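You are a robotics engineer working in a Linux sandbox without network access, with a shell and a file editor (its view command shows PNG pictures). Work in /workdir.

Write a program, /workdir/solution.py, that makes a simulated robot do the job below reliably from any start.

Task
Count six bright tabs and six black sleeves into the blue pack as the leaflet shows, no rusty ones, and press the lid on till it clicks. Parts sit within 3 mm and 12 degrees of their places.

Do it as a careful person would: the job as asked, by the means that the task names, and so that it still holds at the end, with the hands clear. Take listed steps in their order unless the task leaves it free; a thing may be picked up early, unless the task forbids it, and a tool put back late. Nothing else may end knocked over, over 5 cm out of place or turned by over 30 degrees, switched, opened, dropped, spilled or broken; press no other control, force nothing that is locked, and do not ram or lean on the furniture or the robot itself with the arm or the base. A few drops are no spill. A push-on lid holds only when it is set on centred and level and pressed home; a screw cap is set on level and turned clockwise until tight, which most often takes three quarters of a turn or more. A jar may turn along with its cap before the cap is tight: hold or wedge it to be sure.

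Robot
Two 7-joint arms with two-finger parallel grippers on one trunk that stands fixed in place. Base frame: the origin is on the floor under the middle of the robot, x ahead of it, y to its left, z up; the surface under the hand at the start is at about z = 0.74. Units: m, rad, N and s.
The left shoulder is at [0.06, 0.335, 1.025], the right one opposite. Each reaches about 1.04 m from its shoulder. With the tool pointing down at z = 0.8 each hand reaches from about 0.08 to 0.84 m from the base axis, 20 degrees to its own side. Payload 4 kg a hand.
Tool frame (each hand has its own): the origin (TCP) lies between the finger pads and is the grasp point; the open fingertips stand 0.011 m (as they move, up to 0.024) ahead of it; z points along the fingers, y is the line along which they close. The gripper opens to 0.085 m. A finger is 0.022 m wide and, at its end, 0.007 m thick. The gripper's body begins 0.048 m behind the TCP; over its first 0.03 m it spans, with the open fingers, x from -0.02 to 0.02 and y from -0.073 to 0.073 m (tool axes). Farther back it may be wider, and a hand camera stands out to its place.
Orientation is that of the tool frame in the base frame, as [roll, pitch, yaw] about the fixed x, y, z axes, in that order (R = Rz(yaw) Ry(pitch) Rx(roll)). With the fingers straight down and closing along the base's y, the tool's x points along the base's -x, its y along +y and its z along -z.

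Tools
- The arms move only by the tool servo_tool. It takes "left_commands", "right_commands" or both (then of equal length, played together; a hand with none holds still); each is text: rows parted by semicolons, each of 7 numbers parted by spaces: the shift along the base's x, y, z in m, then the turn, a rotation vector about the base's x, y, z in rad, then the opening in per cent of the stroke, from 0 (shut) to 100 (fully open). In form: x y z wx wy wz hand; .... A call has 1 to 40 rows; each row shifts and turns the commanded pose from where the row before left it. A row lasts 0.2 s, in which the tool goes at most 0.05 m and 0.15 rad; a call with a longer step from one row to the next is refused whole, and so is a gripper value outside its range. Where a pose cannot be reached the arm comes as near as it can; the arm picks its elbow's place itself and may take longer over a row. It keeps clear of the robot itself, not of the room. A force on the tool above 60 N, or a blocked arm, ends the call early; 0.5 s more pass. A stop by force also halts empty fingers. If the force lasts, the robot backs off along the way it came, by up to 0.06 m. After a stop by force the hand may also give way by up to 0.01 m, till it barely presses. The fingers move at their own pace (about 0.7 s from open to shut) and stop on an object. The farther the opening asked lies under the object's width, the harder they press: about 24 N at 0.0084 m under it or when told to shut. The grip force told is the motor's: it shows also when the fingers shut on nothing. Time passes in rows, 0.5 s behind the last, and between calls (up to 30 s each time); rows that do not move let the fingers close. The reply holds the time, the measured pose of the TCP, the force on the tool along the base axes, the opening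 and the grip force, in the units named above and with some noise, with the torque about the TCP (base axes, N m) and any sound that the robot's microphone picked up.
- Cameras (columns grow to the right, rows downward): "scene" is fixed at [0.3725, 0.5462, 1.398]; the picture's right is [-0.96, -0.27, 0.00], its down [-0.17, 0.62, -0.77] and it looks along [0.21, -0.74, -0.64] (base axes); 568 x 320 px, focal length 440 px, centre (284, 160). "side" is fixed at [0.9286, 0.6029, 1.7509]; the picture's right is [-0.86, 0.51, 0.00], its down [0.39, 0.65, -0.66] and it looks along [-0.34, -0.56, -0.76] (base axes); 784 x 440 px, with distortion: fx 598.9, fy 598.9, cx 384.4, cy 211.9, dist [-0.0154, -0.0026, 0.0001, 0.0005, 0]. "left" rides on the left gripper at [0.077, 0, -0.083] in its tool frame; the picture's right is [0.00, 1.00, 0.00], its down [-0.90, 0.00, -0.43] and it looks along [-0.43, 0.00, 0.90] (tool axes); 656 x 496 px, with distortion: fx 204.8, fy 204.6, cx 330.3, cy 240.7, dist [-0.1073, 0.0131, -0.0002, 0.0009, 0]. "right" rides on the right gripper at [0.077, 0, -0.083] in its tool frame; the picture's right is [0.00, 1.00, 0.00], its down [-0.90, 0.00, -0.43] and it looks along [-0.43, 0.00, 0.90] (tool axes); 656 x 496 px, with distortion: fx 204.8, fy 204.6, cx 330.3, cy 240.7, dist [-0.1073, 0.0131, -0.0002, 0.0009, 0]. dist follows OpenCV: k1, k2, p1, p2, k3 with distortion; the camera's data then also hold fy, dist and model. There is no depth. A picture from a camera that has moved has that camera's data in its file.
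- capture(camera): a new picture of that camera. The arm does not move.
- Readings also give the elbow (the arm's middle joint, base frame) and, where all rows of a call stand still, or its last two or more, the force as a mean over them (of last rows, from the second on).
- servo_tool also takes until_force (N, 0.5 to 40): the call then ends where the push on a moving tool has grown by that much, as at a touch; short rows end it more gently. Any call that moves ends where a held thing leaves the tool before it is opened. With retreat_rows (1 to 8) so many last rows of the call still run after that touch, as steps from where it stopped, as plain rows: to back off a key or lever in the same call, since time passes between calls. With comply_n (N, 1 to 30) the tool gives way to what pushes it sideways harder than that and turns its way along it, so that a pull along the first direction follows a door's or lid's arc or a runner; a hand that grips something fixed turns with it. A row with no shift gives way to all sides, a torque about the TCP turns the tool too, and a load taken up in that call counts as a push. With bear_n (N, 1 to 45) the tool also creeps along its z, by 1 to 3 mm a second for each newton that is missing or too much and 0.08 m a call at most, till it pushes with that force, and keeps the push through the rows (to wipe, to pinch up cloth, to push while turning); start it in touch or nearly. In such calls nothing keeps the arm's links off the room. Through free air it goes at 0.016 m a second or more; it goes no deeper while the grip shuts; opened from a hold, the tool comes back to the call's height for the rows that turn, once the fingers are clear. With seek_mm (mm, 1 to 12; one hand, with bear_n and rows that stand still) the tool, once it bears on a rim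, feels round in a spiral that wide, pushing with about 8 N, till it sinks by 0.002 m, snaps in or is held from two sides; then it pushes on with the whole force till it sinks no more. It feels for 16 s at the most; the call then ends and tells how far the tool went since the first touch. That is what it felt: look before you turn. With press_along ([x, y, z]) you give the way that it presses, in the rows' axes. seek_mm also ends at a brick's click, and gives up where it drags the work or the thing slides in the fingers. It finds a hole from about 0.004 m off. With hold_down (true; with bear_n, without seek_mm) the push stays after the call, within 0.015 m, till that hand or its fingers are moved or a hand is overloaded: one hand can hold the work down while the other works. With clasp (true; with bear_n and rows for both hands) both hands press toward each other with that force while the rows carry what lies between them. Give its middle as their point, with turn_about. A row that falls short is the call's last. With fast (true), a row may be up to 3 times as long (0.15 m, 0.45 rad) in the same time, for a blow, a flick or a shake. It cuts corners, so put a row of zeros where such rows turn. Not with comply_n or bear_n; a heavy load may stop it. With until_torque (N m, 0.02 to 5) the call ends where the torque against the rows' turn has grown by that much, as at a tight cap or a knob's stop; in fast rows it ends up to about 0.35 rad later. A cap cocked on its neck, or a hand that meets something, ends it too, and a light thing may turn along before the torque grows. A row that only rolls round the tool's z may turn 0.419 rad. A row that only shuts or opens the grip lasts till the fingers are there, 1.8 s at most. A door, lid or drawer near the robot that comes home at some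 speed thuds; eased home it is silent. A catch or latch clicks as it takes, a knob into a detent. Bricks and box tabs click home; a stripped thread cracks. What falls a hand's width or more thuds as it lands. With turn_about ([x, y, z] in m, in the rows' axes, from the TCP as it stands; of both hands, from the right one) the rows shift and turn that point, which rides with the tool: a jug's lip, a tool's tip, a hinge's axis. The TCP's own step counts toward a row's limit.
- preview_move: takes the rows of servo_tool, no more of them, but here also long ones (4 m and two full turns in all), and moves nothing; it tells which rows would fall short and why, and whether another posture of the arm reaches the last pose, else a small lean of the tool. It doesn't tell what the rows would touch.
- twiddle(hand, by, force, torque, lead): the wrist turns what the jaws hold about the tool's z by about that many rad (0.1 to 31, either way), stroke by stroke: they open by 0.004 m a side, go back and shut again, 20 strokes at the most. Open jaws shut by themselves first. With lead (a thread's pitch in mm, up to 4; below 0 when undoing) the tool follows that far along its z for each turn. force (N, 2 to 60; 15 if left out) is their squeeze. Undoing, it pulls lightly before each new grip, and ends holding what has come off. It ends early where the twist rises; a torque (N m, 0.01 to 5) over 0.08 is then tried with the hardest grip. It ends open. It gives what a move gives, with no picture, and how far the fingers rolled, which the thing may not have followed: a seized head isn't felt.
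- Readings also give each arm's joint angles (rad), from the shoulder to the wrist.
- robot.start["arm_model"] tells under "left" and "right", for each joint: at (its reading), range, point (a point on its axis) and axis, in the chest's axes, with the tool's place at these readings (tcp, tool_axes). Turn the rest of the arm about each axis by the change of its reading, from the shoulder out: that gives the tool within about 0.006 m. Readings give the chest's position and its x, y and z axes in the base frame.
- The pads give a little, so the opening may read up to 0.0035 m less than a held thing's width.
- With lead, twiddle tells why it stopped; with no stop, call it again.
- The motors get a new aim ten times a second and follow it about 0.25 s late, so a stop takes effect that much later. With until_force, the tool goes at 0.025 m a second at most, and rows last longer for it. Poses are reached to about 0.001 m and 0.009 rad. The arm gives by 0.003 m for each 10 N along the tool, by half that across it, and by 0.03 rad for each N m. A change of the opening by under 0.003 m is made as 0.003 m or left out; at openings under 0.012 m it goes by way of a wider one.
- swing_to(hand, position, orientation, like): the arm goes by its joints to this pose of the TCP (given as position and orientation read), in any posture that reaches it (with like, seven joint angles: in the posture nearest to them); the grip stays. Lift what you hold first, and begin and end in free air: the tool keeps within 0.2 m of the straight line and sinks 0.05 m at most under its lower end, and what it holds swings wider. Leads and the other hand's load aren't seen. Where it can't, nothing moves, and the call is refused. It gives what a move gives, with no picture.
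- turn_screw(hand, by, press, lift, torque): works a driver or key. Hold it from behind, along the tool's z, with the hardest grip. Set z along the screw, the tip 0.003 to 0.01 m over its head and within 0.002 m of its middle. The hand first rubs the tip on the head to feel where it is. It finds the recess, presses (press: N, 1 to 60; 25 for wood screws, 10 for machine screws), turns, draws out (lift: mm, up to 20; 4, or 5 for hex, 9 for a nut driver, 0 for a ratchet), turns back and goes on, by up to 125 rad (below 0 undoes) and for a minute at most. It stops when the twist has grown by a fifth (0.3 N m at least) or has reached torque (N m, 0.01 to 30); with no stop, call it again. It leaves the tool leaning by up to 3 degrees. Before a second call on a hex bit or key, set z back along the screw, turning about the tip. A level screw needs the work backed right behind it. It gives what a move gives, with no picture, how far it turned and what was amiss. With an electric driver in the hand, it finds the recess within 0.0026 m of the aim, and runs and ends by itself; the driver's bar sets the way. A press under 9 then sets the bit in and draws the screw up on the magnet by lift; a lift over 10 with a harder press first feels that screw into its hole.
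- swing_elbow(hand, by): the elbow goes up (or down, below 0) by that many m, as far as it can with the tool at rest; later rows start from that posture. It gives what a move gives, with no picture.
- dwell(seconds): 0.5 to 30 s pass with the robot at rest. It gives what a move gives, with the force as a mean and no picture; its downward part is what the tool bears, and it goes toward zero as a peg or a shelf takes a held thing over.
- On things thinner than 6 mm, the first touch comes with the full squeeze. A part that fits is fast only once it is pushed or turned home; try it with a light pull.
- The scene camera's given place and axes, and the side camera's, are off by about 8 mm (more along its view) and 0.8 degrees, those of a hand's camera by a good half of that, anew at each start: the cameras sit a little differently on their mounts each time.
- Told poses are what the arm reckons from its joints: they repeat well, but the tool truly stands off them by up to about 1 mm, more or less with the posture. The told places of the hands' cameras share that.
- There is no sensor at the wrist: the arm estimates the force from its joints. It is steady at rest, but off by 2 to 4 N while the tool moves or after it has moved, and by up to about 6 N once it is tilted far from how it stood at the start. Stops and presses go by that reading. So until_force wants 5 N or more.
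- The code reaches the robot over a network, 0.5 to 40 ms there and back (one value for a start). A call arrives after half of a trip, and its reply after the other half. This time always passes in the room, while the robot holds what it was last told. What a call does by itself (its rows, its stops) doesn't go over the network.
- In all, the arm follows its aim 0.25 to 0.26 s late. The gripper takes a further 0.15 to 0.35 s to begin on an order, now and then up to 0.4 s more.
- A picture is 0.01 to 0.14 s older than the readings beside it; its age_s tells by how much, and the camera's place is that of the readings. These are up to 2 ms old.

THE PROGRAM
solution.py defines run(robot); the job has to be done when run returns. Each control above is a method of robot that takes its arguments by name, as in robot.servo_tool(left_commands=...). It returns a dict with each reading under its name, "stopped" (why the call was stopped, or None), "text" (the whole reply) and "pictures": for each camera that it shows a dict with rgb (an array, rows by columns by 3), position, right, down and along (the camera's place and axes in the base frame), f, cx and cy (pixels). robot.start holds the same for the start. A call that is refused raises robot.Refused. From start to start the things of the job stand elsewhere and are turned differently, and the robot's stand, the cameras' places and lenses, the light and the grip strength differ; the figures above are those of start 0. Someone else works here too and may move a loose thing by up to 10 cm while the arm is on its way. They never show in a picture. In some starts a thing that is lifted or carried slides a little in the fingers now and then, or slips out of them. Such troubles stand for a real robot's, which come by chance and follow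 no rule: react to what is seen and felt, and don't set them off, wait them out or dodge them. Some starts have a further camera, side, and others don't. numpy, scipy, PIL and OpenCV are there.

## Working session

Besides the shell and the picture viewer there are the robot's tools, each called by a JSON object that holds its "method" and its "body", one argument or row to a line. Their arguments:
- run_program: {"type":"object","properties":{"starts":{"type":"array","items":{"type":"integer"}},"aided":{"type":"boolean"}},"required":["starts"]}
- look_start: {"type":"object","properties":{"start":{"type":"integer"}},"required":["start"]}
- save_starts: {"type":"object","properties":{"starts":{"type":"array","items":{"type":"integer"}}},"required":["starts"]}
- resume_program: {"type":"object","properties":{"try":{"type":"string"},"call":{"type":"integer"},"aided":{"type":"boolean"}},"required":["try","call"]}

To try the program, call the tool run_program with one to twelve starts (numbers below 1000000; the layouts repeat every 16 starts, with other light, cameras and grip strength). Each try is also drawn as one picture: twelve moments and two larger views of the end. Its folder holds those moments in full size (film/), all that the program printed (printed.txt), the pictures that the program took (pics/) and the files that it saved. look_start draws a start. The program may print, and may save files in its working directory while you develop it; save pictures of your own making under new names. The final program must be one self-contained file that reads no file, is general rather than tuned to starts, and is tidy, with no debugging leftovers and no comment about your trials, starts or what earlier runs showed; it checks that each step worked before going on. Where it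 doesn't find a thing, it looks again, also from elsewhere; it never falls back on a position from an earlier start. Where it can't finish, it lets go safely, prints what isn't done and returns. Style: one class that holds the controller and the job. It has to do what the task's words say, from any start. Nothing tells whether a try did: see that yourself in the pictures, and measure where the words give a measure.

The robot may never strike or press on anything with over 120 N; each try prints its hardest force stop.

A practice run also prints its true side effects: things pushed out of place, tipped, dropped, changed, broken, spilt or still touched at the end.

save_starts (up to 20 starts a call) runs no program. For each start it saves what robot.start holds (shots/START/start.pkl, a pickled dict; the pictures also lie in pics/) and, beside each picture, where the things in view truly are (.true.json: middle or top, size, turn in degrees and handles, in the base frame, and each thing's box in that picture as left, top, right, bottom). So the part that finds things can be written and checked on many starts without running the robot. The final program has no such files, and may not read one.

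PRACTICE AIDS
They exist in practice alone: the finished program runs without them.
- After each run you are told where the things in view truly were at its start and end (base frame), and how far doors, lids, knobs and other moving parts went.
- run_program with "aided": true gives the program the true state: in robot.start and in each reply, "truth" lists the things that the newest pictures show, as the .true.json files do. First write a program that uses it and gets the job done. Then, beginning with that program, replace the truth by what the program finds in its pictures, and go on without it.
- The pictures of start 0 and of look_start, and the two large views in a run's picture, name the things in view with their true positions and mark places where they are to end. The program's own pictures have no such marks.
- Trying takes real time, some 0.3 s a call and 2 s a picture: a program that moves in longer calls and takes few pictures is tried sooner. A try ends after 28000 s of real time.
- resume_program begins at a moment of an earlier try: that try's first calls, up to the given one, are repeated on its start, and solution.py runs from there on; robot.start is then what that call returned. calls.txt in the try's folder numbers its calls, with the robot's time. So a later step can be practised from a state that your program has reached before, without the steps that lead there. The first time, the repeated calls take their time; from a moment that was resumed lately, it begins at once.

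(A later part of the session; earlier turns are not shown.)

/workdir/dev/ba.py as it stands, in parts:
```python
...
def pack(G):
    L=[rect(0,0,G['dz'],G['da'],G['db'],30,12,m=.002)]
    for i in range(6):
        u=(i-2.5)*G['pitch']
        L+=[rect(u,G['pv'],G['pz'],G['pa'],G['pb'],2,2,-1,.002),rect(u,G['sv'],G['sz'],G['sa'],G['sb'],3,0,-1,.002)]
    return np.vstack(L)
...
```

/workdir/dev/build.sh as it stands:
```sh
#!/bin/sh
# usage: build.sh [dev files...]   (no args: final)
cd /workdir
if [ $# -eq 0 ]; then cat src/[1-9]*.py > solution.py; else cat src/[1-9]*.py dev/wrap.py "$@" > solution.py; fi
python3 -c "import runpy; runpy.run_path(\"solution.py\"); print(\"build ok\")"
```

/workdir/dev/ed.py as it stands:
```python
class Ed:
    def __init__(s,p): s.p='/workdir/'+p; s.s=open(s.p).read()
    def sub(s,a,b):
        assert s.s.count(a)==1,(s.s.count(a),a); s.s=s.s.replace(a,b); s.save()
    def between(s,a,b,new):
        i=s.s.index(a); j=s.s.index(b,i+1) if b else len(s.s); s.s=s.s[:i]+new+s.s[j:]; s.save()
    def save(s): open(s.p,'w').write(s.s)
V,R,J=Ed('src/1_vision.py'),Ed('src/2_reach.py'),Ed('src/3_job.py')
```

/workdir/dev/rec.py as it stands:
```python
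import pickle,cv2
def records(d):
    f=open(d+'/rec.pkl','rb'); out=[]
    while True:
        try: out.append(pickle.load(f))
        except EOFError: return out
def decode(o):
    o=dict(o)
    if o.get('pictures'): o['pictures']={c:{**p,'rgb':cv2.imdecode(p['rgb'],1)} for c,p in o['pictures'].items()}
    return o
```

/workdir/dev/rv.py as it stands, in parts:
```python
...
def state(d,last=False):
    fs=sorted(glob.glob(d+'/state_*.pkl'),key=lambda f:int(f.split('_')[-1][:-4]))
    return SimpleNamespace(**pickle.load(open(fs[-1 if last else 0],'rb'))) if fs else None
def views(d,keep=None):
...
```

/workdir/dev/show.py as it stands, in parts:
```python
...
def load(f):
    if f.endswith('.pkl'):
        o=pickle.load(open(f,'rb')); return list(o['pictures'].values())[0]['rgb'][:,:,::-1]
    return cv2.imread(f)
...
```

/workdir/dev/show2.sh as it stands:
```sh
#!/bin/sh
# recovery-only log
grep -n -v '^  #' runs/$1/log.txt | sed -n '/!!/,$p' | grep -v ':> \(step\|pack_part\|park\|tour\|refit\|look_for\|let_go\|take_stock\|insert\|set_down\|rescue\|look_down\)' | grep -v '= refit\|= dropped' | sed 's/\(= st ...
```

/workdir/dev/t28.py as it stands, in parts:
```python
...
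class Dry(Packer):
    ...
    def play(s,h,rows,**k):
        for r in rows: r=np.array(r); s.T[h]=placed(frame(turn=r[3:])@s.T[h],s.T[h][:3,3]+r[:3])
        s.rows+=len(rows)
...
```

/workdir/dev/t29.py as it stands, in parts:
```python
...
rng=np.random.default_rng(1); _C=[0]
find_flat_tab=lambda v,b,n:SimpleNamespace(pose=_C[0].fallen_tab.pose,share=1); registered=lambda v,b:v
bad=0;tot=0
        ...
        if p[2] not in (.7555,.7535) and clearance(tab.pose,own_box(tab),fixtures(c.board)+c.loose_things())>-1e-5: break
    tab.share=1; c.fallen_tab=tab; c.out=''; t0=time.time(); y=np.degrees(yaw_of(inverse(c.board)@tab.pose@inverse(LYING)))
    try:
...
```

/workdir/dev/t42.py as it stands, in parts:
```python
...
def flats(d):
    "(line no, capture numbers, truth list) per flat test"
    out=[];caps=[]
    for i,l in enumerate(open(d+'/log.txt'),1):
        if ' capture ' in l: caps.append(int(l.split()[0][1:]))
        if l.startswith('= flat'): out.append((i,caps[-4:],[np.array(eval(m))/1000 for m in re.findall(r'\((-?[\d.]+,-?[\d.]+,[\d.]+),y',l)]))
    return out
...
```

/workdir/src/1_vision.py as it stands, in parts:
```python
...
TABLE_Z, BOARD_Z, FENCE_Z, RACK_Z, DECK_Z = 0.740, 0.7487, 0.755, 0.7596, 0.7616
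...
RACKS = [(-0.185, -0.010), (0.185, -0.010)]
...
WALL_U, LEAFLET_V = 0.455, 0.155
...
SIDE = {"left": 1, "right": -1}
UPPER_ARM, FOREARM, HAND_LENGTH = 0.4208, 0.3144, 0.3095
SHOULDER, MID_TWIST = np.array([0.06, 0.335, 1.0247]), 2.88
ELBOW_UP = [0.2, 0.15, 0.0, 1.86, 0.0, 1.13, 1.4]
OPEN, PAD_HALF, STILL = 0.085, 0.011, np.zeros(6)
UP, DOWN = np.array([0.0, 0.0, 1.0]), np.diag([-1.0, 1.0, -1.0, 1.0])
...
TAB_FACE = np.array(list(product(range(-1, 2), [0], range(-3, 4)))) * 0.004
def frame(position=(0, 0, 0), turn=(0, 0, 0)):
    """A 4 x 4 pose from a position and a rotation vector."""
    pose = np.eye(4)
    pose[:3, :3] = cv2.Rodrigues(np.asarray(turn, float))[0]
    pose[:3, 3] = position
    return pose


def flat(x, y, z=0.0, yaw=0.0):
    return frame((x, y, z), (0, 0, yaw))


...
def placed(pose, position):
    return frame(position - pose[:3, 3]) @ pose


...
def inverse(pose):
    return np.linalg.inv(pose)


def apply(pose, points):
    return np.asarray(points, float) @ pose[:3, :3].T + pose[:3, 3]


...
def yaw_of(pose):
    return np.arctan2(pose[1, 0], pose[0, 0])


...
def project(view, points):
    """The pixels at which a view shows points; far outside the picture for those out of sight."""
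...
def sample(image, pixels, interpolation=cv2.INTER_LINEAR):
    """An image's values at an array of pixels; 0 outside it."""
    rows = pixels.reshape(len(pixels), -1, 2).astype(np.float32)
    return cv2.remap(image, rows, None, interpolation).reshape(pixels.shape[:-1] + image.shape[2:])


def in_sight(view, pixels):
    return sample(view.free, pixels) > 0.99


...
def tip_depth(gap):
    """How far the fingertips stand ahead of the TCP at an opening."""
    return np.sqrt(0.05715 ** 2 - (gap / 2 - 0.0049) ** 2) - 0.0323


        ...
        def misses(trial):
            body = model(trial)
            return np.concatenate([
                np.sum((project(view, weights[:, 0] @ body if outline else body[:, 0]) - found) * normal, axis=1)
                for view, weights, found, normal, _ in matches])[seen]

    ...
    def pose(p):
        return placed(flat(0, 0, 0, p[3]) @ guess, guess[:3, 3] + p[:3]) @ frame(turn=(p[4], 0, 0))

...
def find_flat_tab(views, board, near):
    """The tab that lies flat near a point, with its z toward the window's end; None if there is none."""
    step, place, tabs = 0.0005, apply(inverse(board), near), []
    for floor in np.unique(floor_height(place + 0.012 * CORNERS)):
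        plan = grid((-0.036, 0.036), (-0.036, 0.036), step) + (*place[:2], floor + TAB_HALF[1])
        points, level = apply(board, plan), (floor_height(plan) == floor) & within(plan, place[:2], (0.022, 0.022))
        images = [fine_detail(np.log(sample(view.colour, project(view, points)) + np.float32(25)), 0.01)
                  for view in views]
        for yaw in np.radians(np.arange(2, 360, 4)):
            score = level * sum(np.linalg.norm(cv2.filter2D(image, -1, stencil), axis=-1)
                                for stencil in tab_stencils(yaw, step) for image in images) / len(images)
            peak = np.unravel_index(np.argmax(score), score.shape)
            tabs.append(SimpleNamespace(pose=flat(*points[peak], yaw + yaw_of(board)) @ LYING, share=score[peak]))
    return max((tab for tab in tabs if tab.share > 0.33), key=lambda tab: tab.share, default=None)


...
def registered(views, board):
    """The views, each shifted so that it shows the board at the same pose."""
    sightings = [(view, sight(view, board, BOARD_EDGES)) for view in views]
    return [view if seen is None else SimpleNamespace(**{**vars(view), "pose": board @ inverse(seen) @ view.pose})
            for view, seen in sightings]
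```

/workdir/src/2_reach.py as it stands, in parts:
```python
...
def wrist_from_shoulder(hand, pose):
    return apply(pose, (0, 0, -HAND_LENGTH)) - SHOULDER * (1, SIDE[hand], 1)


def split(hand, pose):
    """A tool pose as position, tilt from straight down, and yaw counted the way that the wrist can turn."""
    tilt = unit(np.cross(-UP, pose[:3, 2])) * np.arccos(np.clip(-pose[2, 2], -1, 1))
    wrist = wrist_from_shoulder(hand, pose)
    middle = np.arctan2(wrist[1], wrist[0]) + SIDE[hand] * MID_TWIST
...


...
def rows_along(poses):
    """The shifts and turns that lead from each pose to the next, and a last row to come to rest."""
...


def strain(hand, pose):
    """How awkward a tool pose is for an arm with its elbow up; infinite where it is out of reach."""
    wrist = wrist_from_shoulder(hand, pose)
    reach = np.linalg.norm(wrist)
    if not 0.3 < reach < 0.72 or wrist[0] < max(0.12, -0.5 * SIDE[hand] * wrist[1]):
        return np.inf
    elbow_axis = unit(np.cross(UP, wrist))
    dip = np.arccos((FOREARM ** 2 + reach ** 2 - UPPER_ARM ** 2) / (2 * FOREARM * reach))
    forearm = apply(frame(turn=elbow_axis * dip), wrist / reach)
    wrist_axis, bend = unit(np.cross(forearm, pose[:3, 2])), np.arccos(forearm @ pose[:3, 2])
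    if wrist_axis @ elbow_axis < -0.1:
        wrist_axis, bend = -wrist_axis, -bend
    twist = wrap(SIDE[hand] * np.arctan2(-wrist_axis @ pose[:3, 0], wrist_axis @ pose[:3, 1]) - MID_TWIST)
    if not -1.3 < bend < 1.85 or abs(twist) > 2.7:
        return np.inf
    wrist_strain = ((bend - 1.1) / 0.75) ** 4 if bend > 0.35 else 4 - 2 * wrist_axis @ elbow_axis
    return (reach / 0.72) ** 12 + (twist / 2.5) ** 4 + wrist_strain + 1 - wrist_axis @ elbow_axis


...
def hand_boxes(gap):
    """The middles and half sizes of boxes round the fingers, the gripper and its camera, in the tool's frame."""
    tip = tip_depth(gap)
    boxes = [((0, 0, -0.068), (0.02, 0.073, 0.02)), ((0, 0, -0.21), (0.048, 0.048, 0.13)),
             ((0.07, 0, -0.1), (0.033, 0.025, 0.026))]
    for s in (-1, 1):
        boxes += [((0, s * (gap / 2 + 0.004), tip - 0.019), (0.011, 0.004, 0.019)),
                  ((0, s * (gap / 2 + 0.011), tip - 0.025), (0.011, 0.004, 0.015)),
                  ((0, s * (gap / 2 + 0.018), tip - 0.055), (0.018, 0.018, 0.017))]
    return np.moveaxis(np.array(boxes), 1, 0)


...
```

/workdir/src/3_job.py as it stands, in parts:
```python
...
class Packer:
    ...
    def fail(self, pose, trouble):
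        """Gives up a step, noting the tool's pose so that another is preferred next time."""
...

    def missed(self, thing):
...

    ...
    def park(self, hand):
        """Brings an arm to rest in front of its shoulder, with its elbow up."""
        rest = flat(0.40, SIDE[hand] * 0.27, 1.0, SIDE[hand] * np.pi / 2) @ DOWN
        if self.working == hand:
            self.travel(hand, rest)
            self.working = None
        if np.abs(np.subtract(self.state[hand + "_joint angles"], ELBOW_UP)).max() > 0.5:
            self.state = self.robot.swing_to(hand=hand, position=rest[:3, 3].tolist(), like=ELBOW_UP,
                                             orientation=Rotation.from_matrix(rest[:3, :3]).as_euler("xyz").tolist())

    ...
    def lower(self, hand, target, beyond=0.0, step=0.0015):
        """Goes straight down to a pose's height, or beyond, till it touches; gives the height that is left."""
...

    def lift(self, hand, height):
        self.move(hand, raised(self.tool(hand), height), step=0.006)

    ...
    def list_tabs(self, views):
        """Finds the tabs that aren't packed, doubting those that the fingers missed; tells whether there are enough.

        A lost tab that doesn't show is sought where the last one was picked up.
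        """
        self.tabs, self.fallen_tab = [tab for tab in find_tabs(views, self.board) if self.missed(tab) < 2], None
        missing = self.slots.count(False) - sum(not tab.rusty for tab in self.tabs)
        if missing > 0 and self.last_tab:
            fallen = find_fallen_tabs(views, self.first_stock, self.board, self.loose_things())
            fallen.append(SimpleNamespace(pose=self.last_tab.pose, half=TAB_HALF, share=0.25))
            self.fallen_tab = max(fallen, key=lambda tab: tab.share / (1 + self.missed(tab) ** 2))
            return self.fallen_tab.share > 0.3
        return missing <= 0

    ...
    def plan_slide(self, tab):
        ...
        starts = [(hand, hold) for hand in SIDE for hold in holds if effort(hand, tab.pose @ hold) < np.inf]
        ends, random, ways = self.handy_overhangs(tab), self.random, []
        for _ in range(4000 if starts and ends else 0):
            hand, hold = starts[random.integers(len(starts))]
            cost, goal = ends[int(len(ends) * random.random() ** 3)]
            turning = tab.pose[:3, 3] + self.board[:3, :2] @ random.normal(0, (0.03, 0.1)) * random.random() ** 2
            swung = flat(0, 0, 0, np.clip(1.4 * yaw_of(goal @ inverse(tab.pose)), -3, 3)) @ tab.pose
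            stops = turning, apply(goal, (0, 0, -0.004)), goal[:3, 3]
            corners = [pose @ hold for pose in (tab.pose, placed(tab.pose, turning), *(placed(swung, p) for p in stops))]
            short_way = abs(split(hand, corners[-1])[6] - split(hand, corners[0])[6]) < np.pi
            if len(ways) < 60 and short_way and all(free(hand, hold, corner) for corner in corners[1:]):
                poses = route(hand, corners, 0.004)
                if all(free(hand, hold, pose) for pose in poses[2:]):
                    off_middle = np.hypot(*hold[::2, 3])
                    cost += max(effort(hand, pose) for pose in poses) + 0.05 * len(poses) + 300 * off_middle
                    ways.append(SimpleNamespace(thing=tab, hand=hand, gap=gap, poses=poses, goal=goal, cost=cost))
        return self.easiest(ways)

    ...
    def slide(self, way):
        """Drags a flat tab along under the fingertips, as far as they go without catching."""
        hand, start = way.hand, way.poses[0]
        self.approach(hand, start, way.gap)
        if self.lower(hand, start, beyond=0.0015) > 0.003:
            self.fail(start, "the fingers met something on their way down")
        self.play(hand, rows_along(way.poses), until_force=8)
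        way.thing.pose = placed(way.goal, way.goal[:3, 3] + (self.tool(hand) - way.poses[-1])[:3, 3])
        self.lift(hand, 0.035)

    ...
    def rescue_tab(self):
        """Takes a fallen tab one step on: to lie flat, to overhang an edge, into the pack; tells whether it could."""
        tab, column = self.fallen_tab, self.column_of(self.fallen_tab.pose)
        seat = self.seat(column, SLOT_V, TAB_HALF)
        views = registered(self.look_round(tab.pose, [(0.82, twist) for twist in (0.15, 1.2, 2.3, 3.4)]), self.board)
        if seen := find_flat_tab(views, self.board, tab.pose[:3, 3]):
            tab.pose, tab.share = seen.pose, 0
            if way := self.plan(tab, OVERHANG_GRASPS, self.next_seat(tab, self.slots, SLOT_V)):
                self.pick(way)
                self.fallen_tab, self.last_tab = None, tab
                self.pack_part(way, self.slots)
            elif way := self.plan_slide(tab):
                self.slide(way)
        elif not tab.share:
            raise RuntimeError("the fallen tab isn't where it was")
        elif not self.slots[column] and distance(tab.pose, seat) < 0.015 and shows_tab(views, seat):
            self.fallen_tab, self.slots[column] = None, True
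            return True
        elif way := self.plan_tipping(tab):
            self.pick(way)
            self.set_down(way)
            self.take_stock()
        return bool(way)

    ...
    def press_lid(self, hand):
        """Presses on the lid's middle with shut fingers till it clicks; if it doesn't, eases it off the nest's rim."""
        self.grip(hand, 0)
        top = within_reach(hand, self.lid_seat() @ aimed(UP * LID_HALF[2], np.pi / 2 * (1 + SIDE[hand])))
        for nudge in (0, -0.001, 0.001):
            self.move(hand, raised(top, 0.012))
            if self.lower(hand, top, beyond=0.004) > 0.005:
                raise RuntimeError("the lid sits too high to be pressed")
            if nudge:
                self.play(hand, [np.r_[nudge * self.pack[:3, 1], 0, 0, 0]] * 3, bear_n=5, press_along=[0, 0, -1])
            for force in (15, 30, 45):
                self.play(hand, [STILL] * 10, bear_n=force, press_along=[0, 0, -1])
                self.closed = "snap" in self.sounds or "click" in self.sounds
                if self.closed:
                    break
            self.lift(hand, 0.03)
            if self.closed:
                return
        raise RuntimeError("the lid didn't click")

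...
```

```bash
cd /workdir && sed -n 334,340p runs/024_start7/log.txt | cut -c1-260; sed -n 403,410p runs/024_start2/log.txt | cut -c1-200; cat > dev/t50.py <<'E'
import pickle,sys,numpy as np
exec(open('src/1_vision.py').read()); exec(open('src/2_reach.py').read())
np.set_printoptions(precision=3,suppress=True,linewidth=200)
def recs(d):
    f=open(f'runs/{d}/rec.pkl','rb')
    while True:
        try: yield pickle.load(f)
        except EOFError: return
def tool(o,h): return frame(o[h+'_position'],Rotation.from_euler('xyz',o[h+'_orientation']).as_rotvec())
if __name__=='__main__':
  for a in sys.argv[1:]:
    d,r=a.split(':'); lo,hi=map(int,r.split('-'))
    for i,(n,kw,o) in enumerate(recs(d)):
        if i==0: print([np.round(j['range'],2).tolist() for j in o['arm_model']['left']['joints']] if 'joints' in o['arm_model']['left'] else o['arm_model']['left'].keys())
        if lo<=i<=hi and 'left_position' in o:
            h='left' if 'left_commands' in kw else 'right'
            P=tool(o,h); w=wrist_from_shoulder(h,P)
            print(i,h,P[:3,3],P[:3,2],'wrist',w,np.linalg.norm(w).round(3),'q',np.array(o[h+'_joint angles']),'elbow',o[h+'_elbow'],'strain',round(strain(h,P),1))
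            print('   ',[l for l in o['text'].split('\n') if not l.startswith(('left_','right_','time','chest'))][:3])
E
python3 dev/t50.py 024_start7:$(sed -n 335p runs/024_start7/log.txt | sed 's/ *#\([0-9]*\).*/\1/')-$(sed -n 339p runs/024_start7/log.txt | sed 's/ *#\([0-9]*\).*/\1/') 024_start2:$(sed -n 404p runs/024_start2/log.txt | sed 's/ *#\([0-9]*\).*/\1/')-$(sed -n 409p runs/024_start2/log.txt | sed 's/ *#\([0-9]*\).*/\1/') 2>&1 | cut -c1-420
```

```text
> pick left cost10.7 lean33/57 (89.0,-104.0,749.2,y-90 L1.00 s0.00)
> park right
  #248 servo r t=483.8 [0.3997, -0.2701, 1.0005] F [-0.3, 0.5, -2.6] gap 0.0849 0.1   
  #249 servo l t=487.9 [0.5333, -0.1298, 0.8483] F [0.7, -1.4, 1.1] gap 0.0164 0.0   
  #250 servo l t=489.3 [0.5331, -0.1318, 0.8477] F [0.4, -1.1, 1.5] gap 0.0164 0.2   
  #251 servo l t=490.0 [0.5332, -0.1317, 0.8474] F [0.5, -1.1, 1.6] gap 0.0164 0.0   
!! step the left arm fell short
> pick left cost12.4 lean33/57 (117.2,-103.2,749.2,y-90 L1.00 s0.00)
> park right
  #297 servo r t=566.6 [0.4001, -0.2702, 1.002] F [-0.1, 1.4, 0.4] gap 0.0846 0.0   
  #298 servo l t=570.7 [0.4775, -0.1604, 0.7998] F [-0.2, -2.6, 0.5] gap 0.0156 0.0   
  #299 servo l t=571.8 [0.4762, -0.1607, 0.789] F [0.4, -1.6, 0.2] gap 0.0156 0.0   
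  #300 servo l t=572.7 [0.4774, -0.1605, 0.7893] F [0.4, -1.1, 0.1] gap 0.0156 0.1   
  #301 servo l t=573.6 [0.4763, -0.1606, 0.7891] F [0.5, -1.4, 0.1] gap 0.0156 0.0   
  #302 servo l t=574.5 [0.4774, -0.1604, 0.7892] F [0.5, -1.6, -0.1] gap 0.0156 0.0   
Traceback (most recent call last):
  File "/workdir/dev/t50.py", line 12, in <module>
    d,r=a.split(':'); lo,hi=map(int,r.split('-'))
                      ^^^^^
ValueError: invalid literal for int() with base 10: '>'
```

```bash
cd /workdir && python3 dev/t50.py 024_start7:249-250 024_start2:298-299 2>&1 | cut -c1-520
```

```text
dict_keys(['at', 'range', 'point', 'axis', 'slides', 'tcp', 'tool_axes'])
249 left [ 0.533 -0.13   0.848] [ 0.486  0.024 -0.874] wrist [ 0.323 -0.472  0.094] 0.58 q [ 0.88   0.852 -0.155  1.356  0.787  0.815  1.447] elbow [0.2659, 0.0899, 1.3029] strain 0.4
    ['left hand out of reach, approached as far as the arm can: row 14 (row 14: the arm would meet the other arm; short by 0.02 m and 0.07 rad)', "left joints allow a turn about the tool's z of: [1.745, -1.222]"]
250 left [ 0.533 -0.132  0.848] [ 0.486  0.024 -0.874] wrist [ 0.323 -0.474  0.093] 0.581 q [ 0.883  0.857 -0.155  1.349  0.787  0.819  1.447] elbow [0.2659, 0.0881, 1.301] strain 0.4
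    ['left hand out of reach, approached as far as the arm can: row 1 (row 1: the arm would meet the other arm; short by 0.022 m and 0.052 rad)', "left joints allow a turn about the tool's z of: [1.745, -0.873]"]
dict_keys(['at', 'range', 'point', 'axis', 'slides', 'tcp', 'tool_axes'])
298 left [ 0.477 -0.16   0.8  ] [ 0.539 -0.015 -0.842] wrist [ 0.251 -0.491  0.036] 0.552 q [1.11  0.897 0.031 1.478 0.838 0.648 1.414] elbow [0.211, 0.038, 1.2869] strain 0.5
    ["left joints allow a turn about the tool's z of: [1.745, -5.934]"]
299 left [ 0.476 -0.161  0.789] [ 0.537 -0.017 -0.843] wrist [ 0.25  -0.49   0.025] 0.551 q [1.117 0.915 0.042 1.484 0.848 0.63  1.391] elbow [0.211, 0.033, 1.2808] strain 0.6
    ["left joints allow a turn about the tool's z of: [1.92, -5.934]"]
```

```bash
cd /workdir && cat > dev/t51.py <<'E'
exec(open('dev/t50.py').read().split("if __name__")[0])
import glob
seen={}
for d in sorted(glob.glob('runs/0[12]*_start*')):
    s=int(d.split('start')[1]); fs=sorted(glob.glob(d+'/state_*.pkl'))
    if not fs or s in seen: continue
    try: st=pickle.load(open(fs[0],'rb'))
    except Exception as e: continue
    b=st['board']
    if b is None: continue
    seen[s]=b
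for s in sorted(seen,key=lambda s:(s%16,s)):
    b=seen[s]; print(s%16,s,b[:2,3].round(2),round(np.degrees(yaw_of(b))+90),[round(WALL_U-apply(inverse(b),p)[0],3) for p in ((.4,-.27,1),(.4,-.335,1),(.33,-.335,1))],end=' | ' if s<16 else '\n')
E
python3 dev/t51.py | cut -c1-150 | awk '!s[$1]++'
```

```text
0 0 [ 0.64 -0.08] -3 [np.float64(0.254), np.float64(0.189), np.float64(0.185)] | 0 48 [ 0.64 -0.08] -3 [np.float64(0.254), np.float64(0.189), np.float
1 1 [ 0.64 -0.03] 4 [np.float64(0.226), np.float64(0.161), np.float64(0.166)] | 1 49 [ 0.64 -0.03] 4 [np.float64(0.226), np.float64(0.161), np.float64
2 2 [ 0.6  -0.05] -1 [np.float64(0.227), np.float64(0.162), np.float64(0.16)] | 2 50 [ 0.6  -0.05] -1 [np.float64(0.226), np.float64(0.161), np.float6
3 3 [0.63 0.01] 2 [np.float64(0.184), np.float64(0.119), np.float64(0.121)] | 3 51 [0.63 0.01] 2 [np.float64(0.184), np.float64(0.119), np.float64(0.1
4 4 [ 0.69 -0.12] -7 [np.float64(0.273), np.float64(0.208), np.float64(0.2)] | 4 36 [ 0.69 -0.12] -7 [np.float64(0.274), np.float64(0.209), np.float64
5 5 [ 0.71 -0.  ] 2 [np.float64(0.202), np.float64(0.138), np.float64(0.141)] | 5 53 [ 0.71 -0.  ] 3 [np.float64(0.204), np.float64(0.139), np.float64
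6 6 [ 0.64 -0.12] -3 [np.float64(0.292), np.float64(0.227), np.float64(0.223)] | 6 54 [ 0.64 -0.12] -3 [np.float64(0.292), np.float64(0.227), np.float
7 7 [ 0.67 -0.08] 3 [np.float64(0.281), np.float64(0.216), np.float64(0.22)] | 7 39 [ 0.67 -0.08] 3 [np.float64(0.281), np.float64(0.216), np.float64(
8 8 [ 0.7  -0.05] -4 [np.float64(0.216), np.float64(0.151), np.float64(0.146)] | 8 40 [ 0.7  -0.05] -4 [np.float64(0.217), np.float64(0.152), np.float
9 9 [ 0.69 -0.13] -4 [np.float64(0.298), np.float64(0.234), np.float64(0.229)] | 9 57 [ 0.69 -0.13] -4 [np.float64(0.299), np.float64(0.234), np.float
10 10 [ 0.7  -0.11] -4 [np.float64(0.271), np.float64(0.207), np.float64(0.202)] | 10 58 [ 0.7  -0.11] -4 [np.float64(0.272), np.float64(0.207), np.fl
11 11 [0.71 0.02] 5 [np.float64(0.194), np.float64(0.13), np.float64(0.136)] | 11 43 [0.71 0.02] 5 [np.float64(0.194), np.float64(0.129), np.float64(0
12 12 [0.72 0.01] 1 [np.float64(0.181), np.float64(0.116), np.float64(0.118)] | 12 44 [0.72 0.01] 1 [np.float64(0.181), np.float64(0.116), np.float64(
13 13 [ 0.67 -0.  ] 7 [np.float64(0.218), np.float64(0.153), np.float64(0.161)] | 13 61 [ 0.67 -0.  ] 7 [np.float64(0.218), np.float64(0.154), np.floa
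14 46 [ 0.61 -0.06] -3 [np.float64(0.237), np.float64(0.172), np.float64(0.169)]
15 15 [ 0.61 -0.09] 0 [np.float64(0.274), np.float64(0.209), np.float64(0.209)] | 15 63 [ 0.62 -0.09] 0 [np.float64(0.274), np.float64(0.209), np.floa
```

```bash
cd /workdir && cat dev/t45.py dev/t42.py; sh dev/show2.sh 024_start2 | sed -n 24,50p
```

```text
exec(open('dev/rv.py').read())
src=open('src/1_vision.py').read(); exec(src[src.index('def find_flat_tab'):src.index('def sight')].replace('> 0.33','> 0'))
C=sorted(pickle.load(open('dev/flat.cache','rb')),key=lambda c:c[4]); t0=time.time()
for tag,vs,B,c,isflat in C:
    f=find_flat_tab(vs,B,c+(.004,-.003,0)); print(tag,int(isflat),'%.2f y%.0f e%.1f;'%(f.share,np.degrees(yaw_of(f.pose@inverse(LYING)))%360,np.linalg.norm(f.pose[:3,3]-c)*1000),end=' ')
print((time.time()-t0)/len(C))
for tag,vs,B,c,isflat in C[::3]:
    print('%.2f'%find_flat_tab(vs,B,c+(.0,.05*np.sign(c[1]-B[1,3]),0)).share,end=' ')
exec(open('dev/rv.py').read()); import re
def flats(d):
    "(line no, capture numbers, truth list) per flat test"
    out=[];caps=[]
    for i,l in enumerate(open(d+'/log.txt'),1):
        if ' capture ' in l: caps.append(int(l.split()[0][1:]))
        if l.startswith('= flat'): out.append((i,caps[-4:],[np.array(eval(m))/1000 for m in re.findall(r'\((-?[\d.]+,-?[\d.]+,[\d.]+),y',l)]))
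    return out
if __name__=='__main__':
    ims=[]
    for a in sys.argv[1:]:
        r,line=a.split(':'); d='runs/'+r; B=state(d).board
        i,ns,P=[f for f in flats(d) if f[0]==int(line)][0]; V=views(d,ns)
        ims+=[crop(V[n],apply(B,P[-1]),32,3,a[-6:]) for n in ns]
    montage(ims,8)
636:= stock bbRb 000110000000 (83,-80,750,y45 s3.43)
648:= flat (83,-80,749,y-134 s0.56) (96,-87,749,y6,t90) (83,-80,750,y136,t92) > slide right n18 to (95,-106,749,y-90) [0.3]
667:= flat (95,-106,749,y-74 s0.51) (107,-100,749,y36,t90) (96,-106,750,y197,t94) > slide right n18 to (99,-106,749,y-90) [0.1]
686:= flat (96,-93,749,y-74 s0.53) (107,-100,749,y36,t90) (96,-93,750,y197,t90) > slide right n9 to (95,-106,749,y-90) [0.5]
705:= flat (99,-98,749,y-82 s0.47) (107,-100,749,y36,t90) (99,-98,750,y190,t93) > slide right n11 to (107,-106,749,y-90) [0.4]
726:= flat (106,-106,749,y-90 s0.49) (107,-100,750,y35,t89) (107,-107,750,y179,t92)
727:> pick left cost12.5 lean33/57 (106,-106,749,y-90) [-0.4] [9.3] [9.4] [9.3] [-0.8]
```

```bash
cd /workdir && cat dev/rv.py; cat > dev/t52.py <<'E'
exec(open('dev/t42.py').read().split("if __name__")[0])
C=[c for c in pickle.load(open('dev/flat.cache','rb')) if c[4]]
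d='runs/024_start2'; B=state(d).board
for i,ns,P in flats(d):
    if i in (573,648,726): V=views(d,ns); C.append(('RUSTY',registered([V[n] for n in ns],B),B,apply(B,P[-1]),True))
seen=set()
for tag,vs,B,c,_ in C:
    key=(tag.split(':')[0],round(c[2],2))
    if key in seen and tag!='RUSTY': continue
    seen.add(key)
    f=find_flat_tab(vs,B,c)
    if not f: continue
    foot=apply(f.pose,TAB_FACE[TAB_FACE[:,2]<-.003]*(.6,1,.85)); ref=apply(B,np.array([(*np.add(r,(du,0)),RACK_Z) for r in RACKS for du in np.arange(-.06,.061,.01)]))
    out=[]
    for v in vs:
        px=project(v,ref); ok=in_sight(v,px)
        out.append(np.median(sample(v.redness,project(v,foot)))-np.median(sample(v.redness,px)[ok]))
    print(tag,round(c[2],3),np.round(out,3),np.round([np.median(sample(v.redness,project(v,foot))) for v in vs],2))
E
python3 dev/t52.py 2>&1 | grep -v Warn
```

```text
# offline access to recorded runs: views(d) -> list of views with .n .hand .tool .truth .rgb
import sys,glob,pickle,time
for _f in sorted(glob.glob('src/[1-9]*.py')): exec(open(_f).read())
exec(open('dev/rec.py').read())
np.set_printoptions(precision=2,suppress=True,linewidth=220)
def state(d,last=False):
    fs=sorted(glob.glob(d+'/state_*.pkl'),key=lambda f:int(f.split('_')[-1][:-4]))
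    return SimpleNamespace(**pickle.load(open(fs[-1 if last else 0],'rb'))) if fs else None
def views(d,keep=None):
    st=state(d); out={}; s=None
    for n,(name,kw,o) in enumerate(records(d)):
        if 'time_s' in o: s=o
        if name=='capture' and kw['camera'] in SIDE and (keep is None or n in keep):
            o=decode(o); h=kw['camera']; v=make_view(o['pictures'][h])
            v.tool=frame(s[h+'_position'],Rotation.from_euler('xyz',s[h+'_orientation']).as_rotvec())
            v.mount=inverse(v.tool)@v.told; v.gap=s[h+'_finger_gap']; v.hand=h; v.truth=o.get('truth'); v.n=n; v.rgb=o['pictures'][h]['rgb']
            if st and h in st.correction:
                v.pose=v.told@st.correction[h]; hide_fingers(v,v.mount@st.correction[h],v.gap)
            out[n]=v
    return out
def calls_in(d,tag,first=True):
    "capture call numbers that follow '> tag' lines"
    out=[];on=None
    for l in open(d+'/log.txt'):
        if l.startswith('> '+tag): on=l.strip()
        elif on and ' capture ' in l:
            out.append((int(l.split()[0][1:]),on)); on=None
    return out
def montage(ims,cols,out='dev/a.png'):
    ims=list(ims)
    while len(ims)%cols: ims.append(ims[0]*0)
    cv2.imwrite(out,np.vstack([np.hstack(ims[i:i+cols]) for i in range(0,len(ims),cols)])[:,:,::-1])
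def crop(v,p,r=30,sc=4,txt='',pts=None):
    c=project(v,np.array(p,float)); im=cv2.getRectSubPix(v.rgb,(2*r+1,2*r+1),tuple(map(float,c)))
    im=cv2.resize(im,None,fx=sc,fy=sc,interpolation=cv2.INTER_CUBIC)
    if pts is not None:
        for q in (project(v,pts)-c+r+.5)*sc: cv2.circle(im,(int(q[0]),int(q[1])),1,(255,0,0),-1)
    cv2.putText(im,str(txt),(3,12),0,0.4,(255,255,0),1); return im
def surveys(d):
    "lists of capture numbers, one per take_stock, with the state saved after it"
    out=[];cur=[];on=False;last=0
    for l in open(d+'/log.txt'):
        if l.startswith('  #'): last=int(l.split()[0][1:])
        if l.startswith('= stock'): out.append((cur,SimpleNamespace(**pickle.load(open(f'{d}/state_{last}.pkl','rb'))))); cur=[]; on=False
        elif l.startswith('> tour'): on=True
        elif on and ' capture ' in l: cur.append(last)
    return out
def truths(V,key):
    T=[]
    for v in V:
        for t in v.truth or []:
            if key in t['name'] and all(np.linalg.norm(np.subtract(t['centre'],o['centre']))>.004 for o in T): T.append(t)
    return T
Traceback (most recent call last):
  File "/workdir/dev/t52.py", line 16, in <module>
    px=project(v,ref); ok=in_sight(v,px)
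                          ~~~~~~~~^^^^^^
  File "<string>", line 129, in in_sight
AttributeError: 'types.SimpleNamespace' object has no attribute 'free'
```

```bash
cd /workdir && cat > dev/t52.py <<'E'
exec(open('dev/t42.py').read().split("if __name__")[0])
C=[c for c in pickle.load(open('dev/flat.cache','rb')) if c[4]]
d='runs/024_start2'; B=state(d).board
for i,ns,P in flats(d):
    if i in (573,648,726): V=views(d,ns); C.append(('RUSTY',registered([V[n] for n in ns],B),B,apply(B,P[-1]),True))
seen=set()
for tag,vs,B,c,_ in C:
    key=(tag.split(':')[0],round(c[2],2))
    if key in seen and tag!='RUSTY': continue
    seen.add(key)
    f=find_flat_tab(vs,B,c)
    if not f: continue
    foot=apply(f.pose,TAB_FACE[TAB_FACE[:,2]<-.003]*(.6,1,.85)); ref=apply(B,np.array([(*np.add(r,(du,0)),RACK_Z) for r in RACKS for du in np.arange(-.06,.061,.01)]))
    out=[];ab=[]
    for v in vs:
        red=np.log((v.colour[...,0]+8.)/(v.colour[...,1]+8.)).astype(np.float32)
        px=project(v,ref); ok=sample(red*0+1,px)>.99
        ab.append(np.median(sample(red,project(v,foot)))); out.append(ab[-1]-np.median(sample(red,px)[ok]))
    print(tag,round(c[2],3),np.round(out,3),np.round(ab,2))
E
python3 dev/t52.py 2>&1 | grep -v Warn
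```

```text
t1:271 0.762 [-0.11 -0.1  -0.09 -0.05] [-0.11 -0.11 -0.09 -0.05]
t2:522 0.76 [-0.12 -0.01 -0.02 -0.06] [-0.14 -0.04 -0.05 -0.09]
t4:315 0.75 [-0.08 -0.02 -0.05 -0.06] [-0.08 -0.02 -0.06 -0.07]
t4:575 0.74 [-0.06 -0.02 -0.04 -0.05] [-0.07 -0.02 -0.04 -0.06]
t4:648 0.76 [-0.12 -0.08 -0.07 -0.06] [-0.11 -0.1  -0.07 -0.04]
48:191 0.749 [-0.12 -0.1  -0.08 -0.06] [-0.16 -0.14 -0.13 -0.1 ]
51:194 0.749 [-0.12 -0.1  -0.09 -0.07] [-0.09 -0.07 -0.06 -0.04]
t6:259 0.76 [-0.04 -0.08 -0.08 -0.05] [-0.09 -0.12 -0.11 -0.07]
t9:149 0.76 [-0.05 -0.08 -0.06 -0.05] [-0.1  -0.1  -0.08 -0.06]
t9:374 0.749 [-0.1  -0.03 -0.04 -0.06] [-0.13 -0.05 -0.07 -0.09]
RUSTY 0.75 [0.39 0.43 0.42 0.42] [0.4  0.43 0.42 0.42]
RUSTY 0.75 [0.37 0.44 0.42 0.41] [0.38 0.44 0.42 0.41]
RUSTY 0.75 [0.36 0.41 0.4  0.39] [0.37 0.42 0.41 0.39]
```

```bash
cd /workdir && cp -r src dev/src_024 && python3 - <<'E'
exec(open('/workdir/dev/ed.py').read())
V.sub("SHOULDER, MID_TWIST = np.array([0.06, 0.335, 1.0247]), 2.88\n","SHOULDER, REST, MID_TWIST = np.array([0.06, 0.335, 1.0247]), np.array([0.40, 0.27, 1.0]), 2.88\n")
V.sub('''    return max((tab for tab in tabs if tab.share > 0.33), key=lambda tab: tab.share, default=None)
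''','''    tab = max(tabs, key=lambda found: found.share)
    foot = apply(tab.pose, 0.8 * TAB_FACE[TAB_FACE[:, 2] < 0])
    tab.rusty = np.median([sample(view.redness, project(view, foot)) for view in views]) > 0.2
    return tab if tab.share > 0.33 else None
''')
V.sub('''"""The tab that lies flat near a point, with its z toward the window's end; None if there is none."""''','''"""The tab that lies flat near a point, marked as rusty or not, its z toward the window; None if there is none."""''')
R.sub('''    reach = np.linalg.norm(wrist)
    if not 0.3 < reach < 0.72 or wrist[0] < max(0.12, -0.5 * SIDE[hand] * wrist[1]):
''','''    reach, inward = np.linalg.norm(wrist), -SIDE[hand] * wrist[1]
    from_other_hand = np.hypot(wrist[0] + SHOULDER[0] - REST[0], inward - SHOULDER[1] - REST[1])
    if not 0.3 < reach < 0.72 or wrist[0] < max(0.12, inward / 2) or from_other_hand < 0.18:
''')
R.sub('''"""The middles and half sizes of boxes round the fingers, the gripper and its camera, in the tool's frame."""
    tip = tip_depth(gap)
    boxes = [((0, 0, -0.068), (0.02, 0.073, 0.02)), ((0, 0, -0.21), (0.048, 0.048, 0.13)),
             ((0.07, 0, -0.1), (0.033, 0.025, 0.026))]
''','''"""The middles and half sizes of boxes round the gripper, its camera and its jaws, in the tool's frame."""
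    tip = tip_depth(gap)
    boxes = [((0, 0, -0.068), (0.02, 0.073, 0.02)), ((0, 0, -0.21), (0.048, 0.048, 0.13)),
             ((0.07, 0, -0.1), (0.033, 0.025, 0.026)), ((0, 0, tip - 0.019), (0.009, gap / 2, 0.017))]
''')
J.sub('''rest = flat(0.40, SIDE[hand] * 0.27, 1.0, SIDE[hand] * np.pi / 2) @ DOWN''','''rest = flat(*REST * (1, SIDE[hand], 1), SIDE[hand] * np.pi / 2) @ DOWN''')
J.sub('''        if self.lower(hand, start, beyond=0.0015) > 0.003:
            self.fail(start, "the fingers met something on their way down")
        self.play(hand, rows_along(way.poses), until_force=8)
''','''        if self.lower(hand, start, beyond=0.001) > 0.003:
            self.fail(start, "the fingers met something on their way down")
        self.bear(hand, [STILL] * 4 + rows_along(way.poses), 6)
''')
J.sub('''    def lift(self, hand, height):''','''    def bear(self, hand, rows, force):
        self.play(hand, rows, bear_n=force, press_along=[0, 0, -1])

    def lift(self, hand, height):''')
J.sub('''self.play(hand, [np.r_[nudge * self.pack[:3, 1], 0, 0, 0]] * 3, bear_n=5, press_along=[0, 0, -1])''','''self.bear(hand, [np.r_[nudge * self.pack[:3, 1], 0, 0, 0]] * 3, 5)''')
J.sub('''self.play(hand, [STILL] * 10, bear_n=force, press_along=[0, 0, -1])''','''self.bear(hand, [STILL] * 10, force)''')
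J.sub('''            self.fallen_tab = max(fallen, key=lambda tab: tab.share / (1 + self.missed(tab) ** 2))
''','''            self.fallen_tab = max(fallen, key=lambda tab: tab.share / (1 + self.missed(tab) ** 2))
            self.fallen_tab.seen_flat = False
''')
J.sub('''        if seen := find_flat_tab(views, self.board, tab.pose[:3, 3]):
            tab.pose, tab.share = seen.pose, 0
''','''        if seen := find_flat_tab(views, self.board, tab.pose[:3, 3]):
            if seen.rusty:
                self.misses.append(tab.pose)
                raise RuntimeError("the tab that lies loose is a rusty one")
            tab.pose, tab.seen_flat = seen.pose, True
''')
J.sub("        elif not tab.share:\n","        elif tab.seen_flat:\n")
J.sub('''            corners = [pose @ hold for pose in (tab.pose, placed(tab.pose, turning), *(placed(swung, p) for p in stops))]
''','''            corners = [tab.pose @ hold, placed(tab.pose, turning) @ hold] + [placed(swung, p) @ hold for p in stops]
''')
E
awk 'length>120{print FILENAME": "FNR}' src/*.py; cat dev/t28.py
```

```text
exec(open('dev/rv.py').read())
class Dry(Packer):
    def tool(s,h): return s.T[h]
    def play(s,h,rows,**k):
        for r in rows: r=np.array(r); s.T[h]=placed(frame(turn=r[3:])@s.T[h],s.T[h][:3,3]+r[:3])
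        s.rows+=len(rows)
    def holds(s,h): return True
    def look(s,h): return 1
    def move(s,h,*t,**k):
        if len(t)>3: s.out+='~'
        Packer.move(s,h,*t,**k)
    def find_pack(s,v): pass
    def count(s,v): pass
    def refit(s,sl,v): return SimpleNamespace(pose=sl.pose,share=1)
    def pick(s,w):
        t=w.thing; T=t.pose@w.hold; G=w.goal@w.hold; tag='LID' if t is s.lid else 'T' if t.half[1]<.001 else 'S' if upright(t) else 'Ly'
        s.out+=f' {tag}{w.hand[0]}{np.degrees(np.arccos(-T[2,2]*.99999)):.0f}/{np.degrees(np.arccos(-G[2,2]*.99999)):.0f}:{w.cost:.1f}'.replace('0/0:',':'); Packer.pick(s,w)
    def set_down(s,w): Packer.set_down(s,w); s.out+='>st'
    def slide(s,w): s.out+=f' slide{w.hand[0]}{len(w.poses)}'+str((apply(inverse(s.board),w.goal[:3,3])*1000).round()); Packer.slide(s,w)
    def press_lid(s,h): s.closed=True
    def take_stock(s): t=s.fallen_tab; t.pose=flat(*t.pose[:2,3],BOARD_Z+.0005,2.5)@LYING
sight=lambda v,p,e:p
shows_tab=shows_sleeve=lambda *a:True
find_lid=lambda v,p,b:SimpleNamespace(pose=p)
def dry(d):
    c=Dry(SimpleNamespace(start={h+k:v for h in SIDE for k,v in (('_joint angles',ELBOW_UP),('_finger_gap',.008))})); vars(c).update(vars(state(d))); c.out=''; c.rows=0; c.working=None
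    c.T={h:flat(0.40,SIDE[h]*0.27,1.0,SIDE[h]*np.pi/2)@DOWN for h in SIDE}; c.lid.level=True
    for s in c.sleeves: s.awkward=not upright(s)
    if len(c.tabs)==7: c.tabs.append(SimpleNamespace(pose=c.board@flat(*RACK_PLACES[0],.764),half=TAB_HALF,rusty=False))
    return c
if __name__=='__main__':
  for d in sorted(glob.glob('runs/011_start*'))+['runs/012_start%d'%i for i in (1,6,9,10)]:
    if sys.argv[1:] and d.split('start')[1] not in sys.argv[1:]: continue
    c=dry(d); t=time.time()
    try:
        for i in range(30):
            if not c.closed: c.step()
    except RuntimeError as e: c.out+=' !! '+str(e)
    print(d[-2:],c.out,round(time.time()-t),'s',c.rows)
```

```bash
cd /workdir && python3 - <<'E'
exec(open('/workdir/dev/ed.py').read())
R.between('def hand_boxes','    for s in (-1, 1):','''def hand_boxes(gap):
    """The middles and half sizes of boxes round the fingers, the gripper and its camera, in the tool's frame.

    Between the fingers, nothing else may stand where they are to close on a small part.
    """
    tip = tip_depth(gap)
    boxes = [((0, 0, -0.068), (0.02, 0.073, 0.02)), ((0, 0, -0.21), (0.048, 0.048, 0.13)),
             ((0.07, 0, -0.1), (0.033, 0.025, 0.026))]
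    if gap < 0.04:
        boxes.append(((0, 0, tip - 0.019), (0.01, gap / 2, 0.018)))
''')
E
sed -i 's/tab.share=1; c.fallen_tab=tab/tab.share=1; tab.seen_flat=False; c.fallen_tab=tab/; s/pose,share=1); registered/pose,share=1,rusty=False); registered/' dev/t29.py; python3 dev/t28.py 2>&1 | cut -c1-260
```

```text
t0  Tr:0.5 Tr:0.8 Tr:1.2 Tr:1.2 Tl:1.4 Tl:1.3 Sl:2.1 Sl:2.2 Sl6/6:3.2 Sr:1.7 Sr:2.0 Sr17/17:3.9>st Sr:1.7 LIDr:0.7 2 s 1313
11  Tl:1.3 Tl:1.4 Tl:1.5 Tr6/6:2.6 Tr:1.8 Tr:2.1 Sr:2.4 Sr:2.5 Sl:2.4 Sl:2.4 Sr17/17:4.7>st Sl:2.1 Lyl:1.0>st Lyl54/36:6.1>st Sr:2.6 LIDr:1.4 2 s 1524
12  Tl:1.5 Tl:1.6 Tl:2.8 Tr6/6:2.6 Tr:1.8 Tr:2.0 Sr:2.6 Sr:2.5 Sl:2.7 Sl:2.4 Lyl26/26:7.3>st Lyl54/36:6.1>st Sl:2.2 Lyr:1.9>st Lyr54/36:6.5>st Sr:2.3 LIDl5/5:2.6>st LIDl:0.9 2 s 1641
15  Tr:0.5 Tr:0.7 Tr:0.7 Tr:0.9 Tl:1.2 Tl:1.0 Sl:2.2 Sl:2.1 Sr:2.1 Sr:2.1 Sl9/9:2.9>st Sr:2.0 Lyr:1.5>st Lyl54/36:6.8>st Sr:1.8 LIDr:0.5 2 s 1525
t2  Tr:0.5 Tr:0.7 Tr:0.7 Tr:1.1 Tl:1.0 Tl:0.8 Sl:1.9 Sl:1.9 Sl:2.0 Sl:2.1 Sr:1.8 Sr11/11:3.6 LIDr:0.9 1 s 1234
t3  Tl:0.6 Tl:0.8 Tl:1.3 Tr:1.1 Tr:0.8 Tr:0.9 Sr:2.1 Sr:2.1 Sl:2.0 Sl:2.1 Sl:3.2 Sl:2.4 LIDr6/6:2.0 1 s 1267
t4  Tr:0.7 Tr:0.9 Tr:1.0 Tr:1.8 Tl17/17:4.0 Tl11/11:3.7 Sr:1.9 Sr:1.9 Sr:2.3 Sr6/6:3.4 Sl6/6:4.0 Lyl26/26:6.2>st Lyl54/36:6.2>st Sr:2.2 LIDr:1.3 1 s 1413
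t5  Tl:1.5 Tl:1.6 Tl:1.7 Tr:2.0 Tr:1.6 Tr:1.9 Sr:2.5 Sr:2.4 Sr6/6:3.5 Sl:2.4 Sl:2.3 Sl17/17:3.8>st Sl:2.2 LIDl21/21:4.6>st LIDr:1.1 2 s 1405
t7  Tr:0.7 Tr:0.9 Tr:1.0 Tr:1.4 Tl:1.7 Tl:1.6 Sl:2.5 Sl:2.4 Sr:2.0 Sr:2.5 Sr9/9:2.4>st Sr:1.9 Lyr60/30:8.3>st Sr:1.9 LIDr11/11:2.4 2 s 1389
t8  Tr:1.0 Tr:1.2 Tr:1.9 Tl6/6:2.6 Tl6/6:2.4 Tl:2.1 Sl:2.7 Sl:3.4 Sr:2.0 Sr:2.0 Sr:2.0 Sr26/26:5.0>st Sr:2.3 LIDr8/8:3.0>st LIDr:0.6 2 s 1399
t1  Tr:0.7 Tr:0.8 Tr:0.9 Tl:1.2 Tl:0.9 Tl:0.9 Sl:2.0 Sl:2.0 Sl:2.2 Sr:1.9 Sr:2.4 Sr11/11:5.7 LIDl6/6:2.1 1 s 1232
t6  Tr:0.5 Tr:0.7 Tr:0.8 Tr:1.0 Tl:1.7 Tl:1.6 Sl:3.4 Sl:3.8 Sl:2.2 Sr:1.9 Sr:1.9 Sr9/9:2.5>st Sr:1.8 LIDr5/5:2.5>st LIDr:0.2 2 s 1352
t9  Tr:0.7 Tr:0.9 Tr:1.0 Tr:1.5 Tr11/11:3.6 Tl11/11:4.4 Sr:1.9 Sr:1.9 Sr:2.0 Sr:2.4 Sl6/6:4.3 Lyl60/30:8.3>st Sr:2.1 LIDr5/5:2.5>st LIDr:0.3 1 s 1429
10  Tr:0.8 Tr:1.0 Tr:1.1 Tr:1.9 Tl11/11:3.4 Tl11/11:3.6 Sr:2.0 Sr:2.1 Sr:2.1 Sr:2.2 Sl6/6:4.0 Sl17/17:3.6>st Sr:2.3 LIDr5/5:2.5>st LIDr:0.4 2 s 1407
```

```bash
cd /workdir && sh dev/build.sh dev/main.py
```

```text
build ok
```

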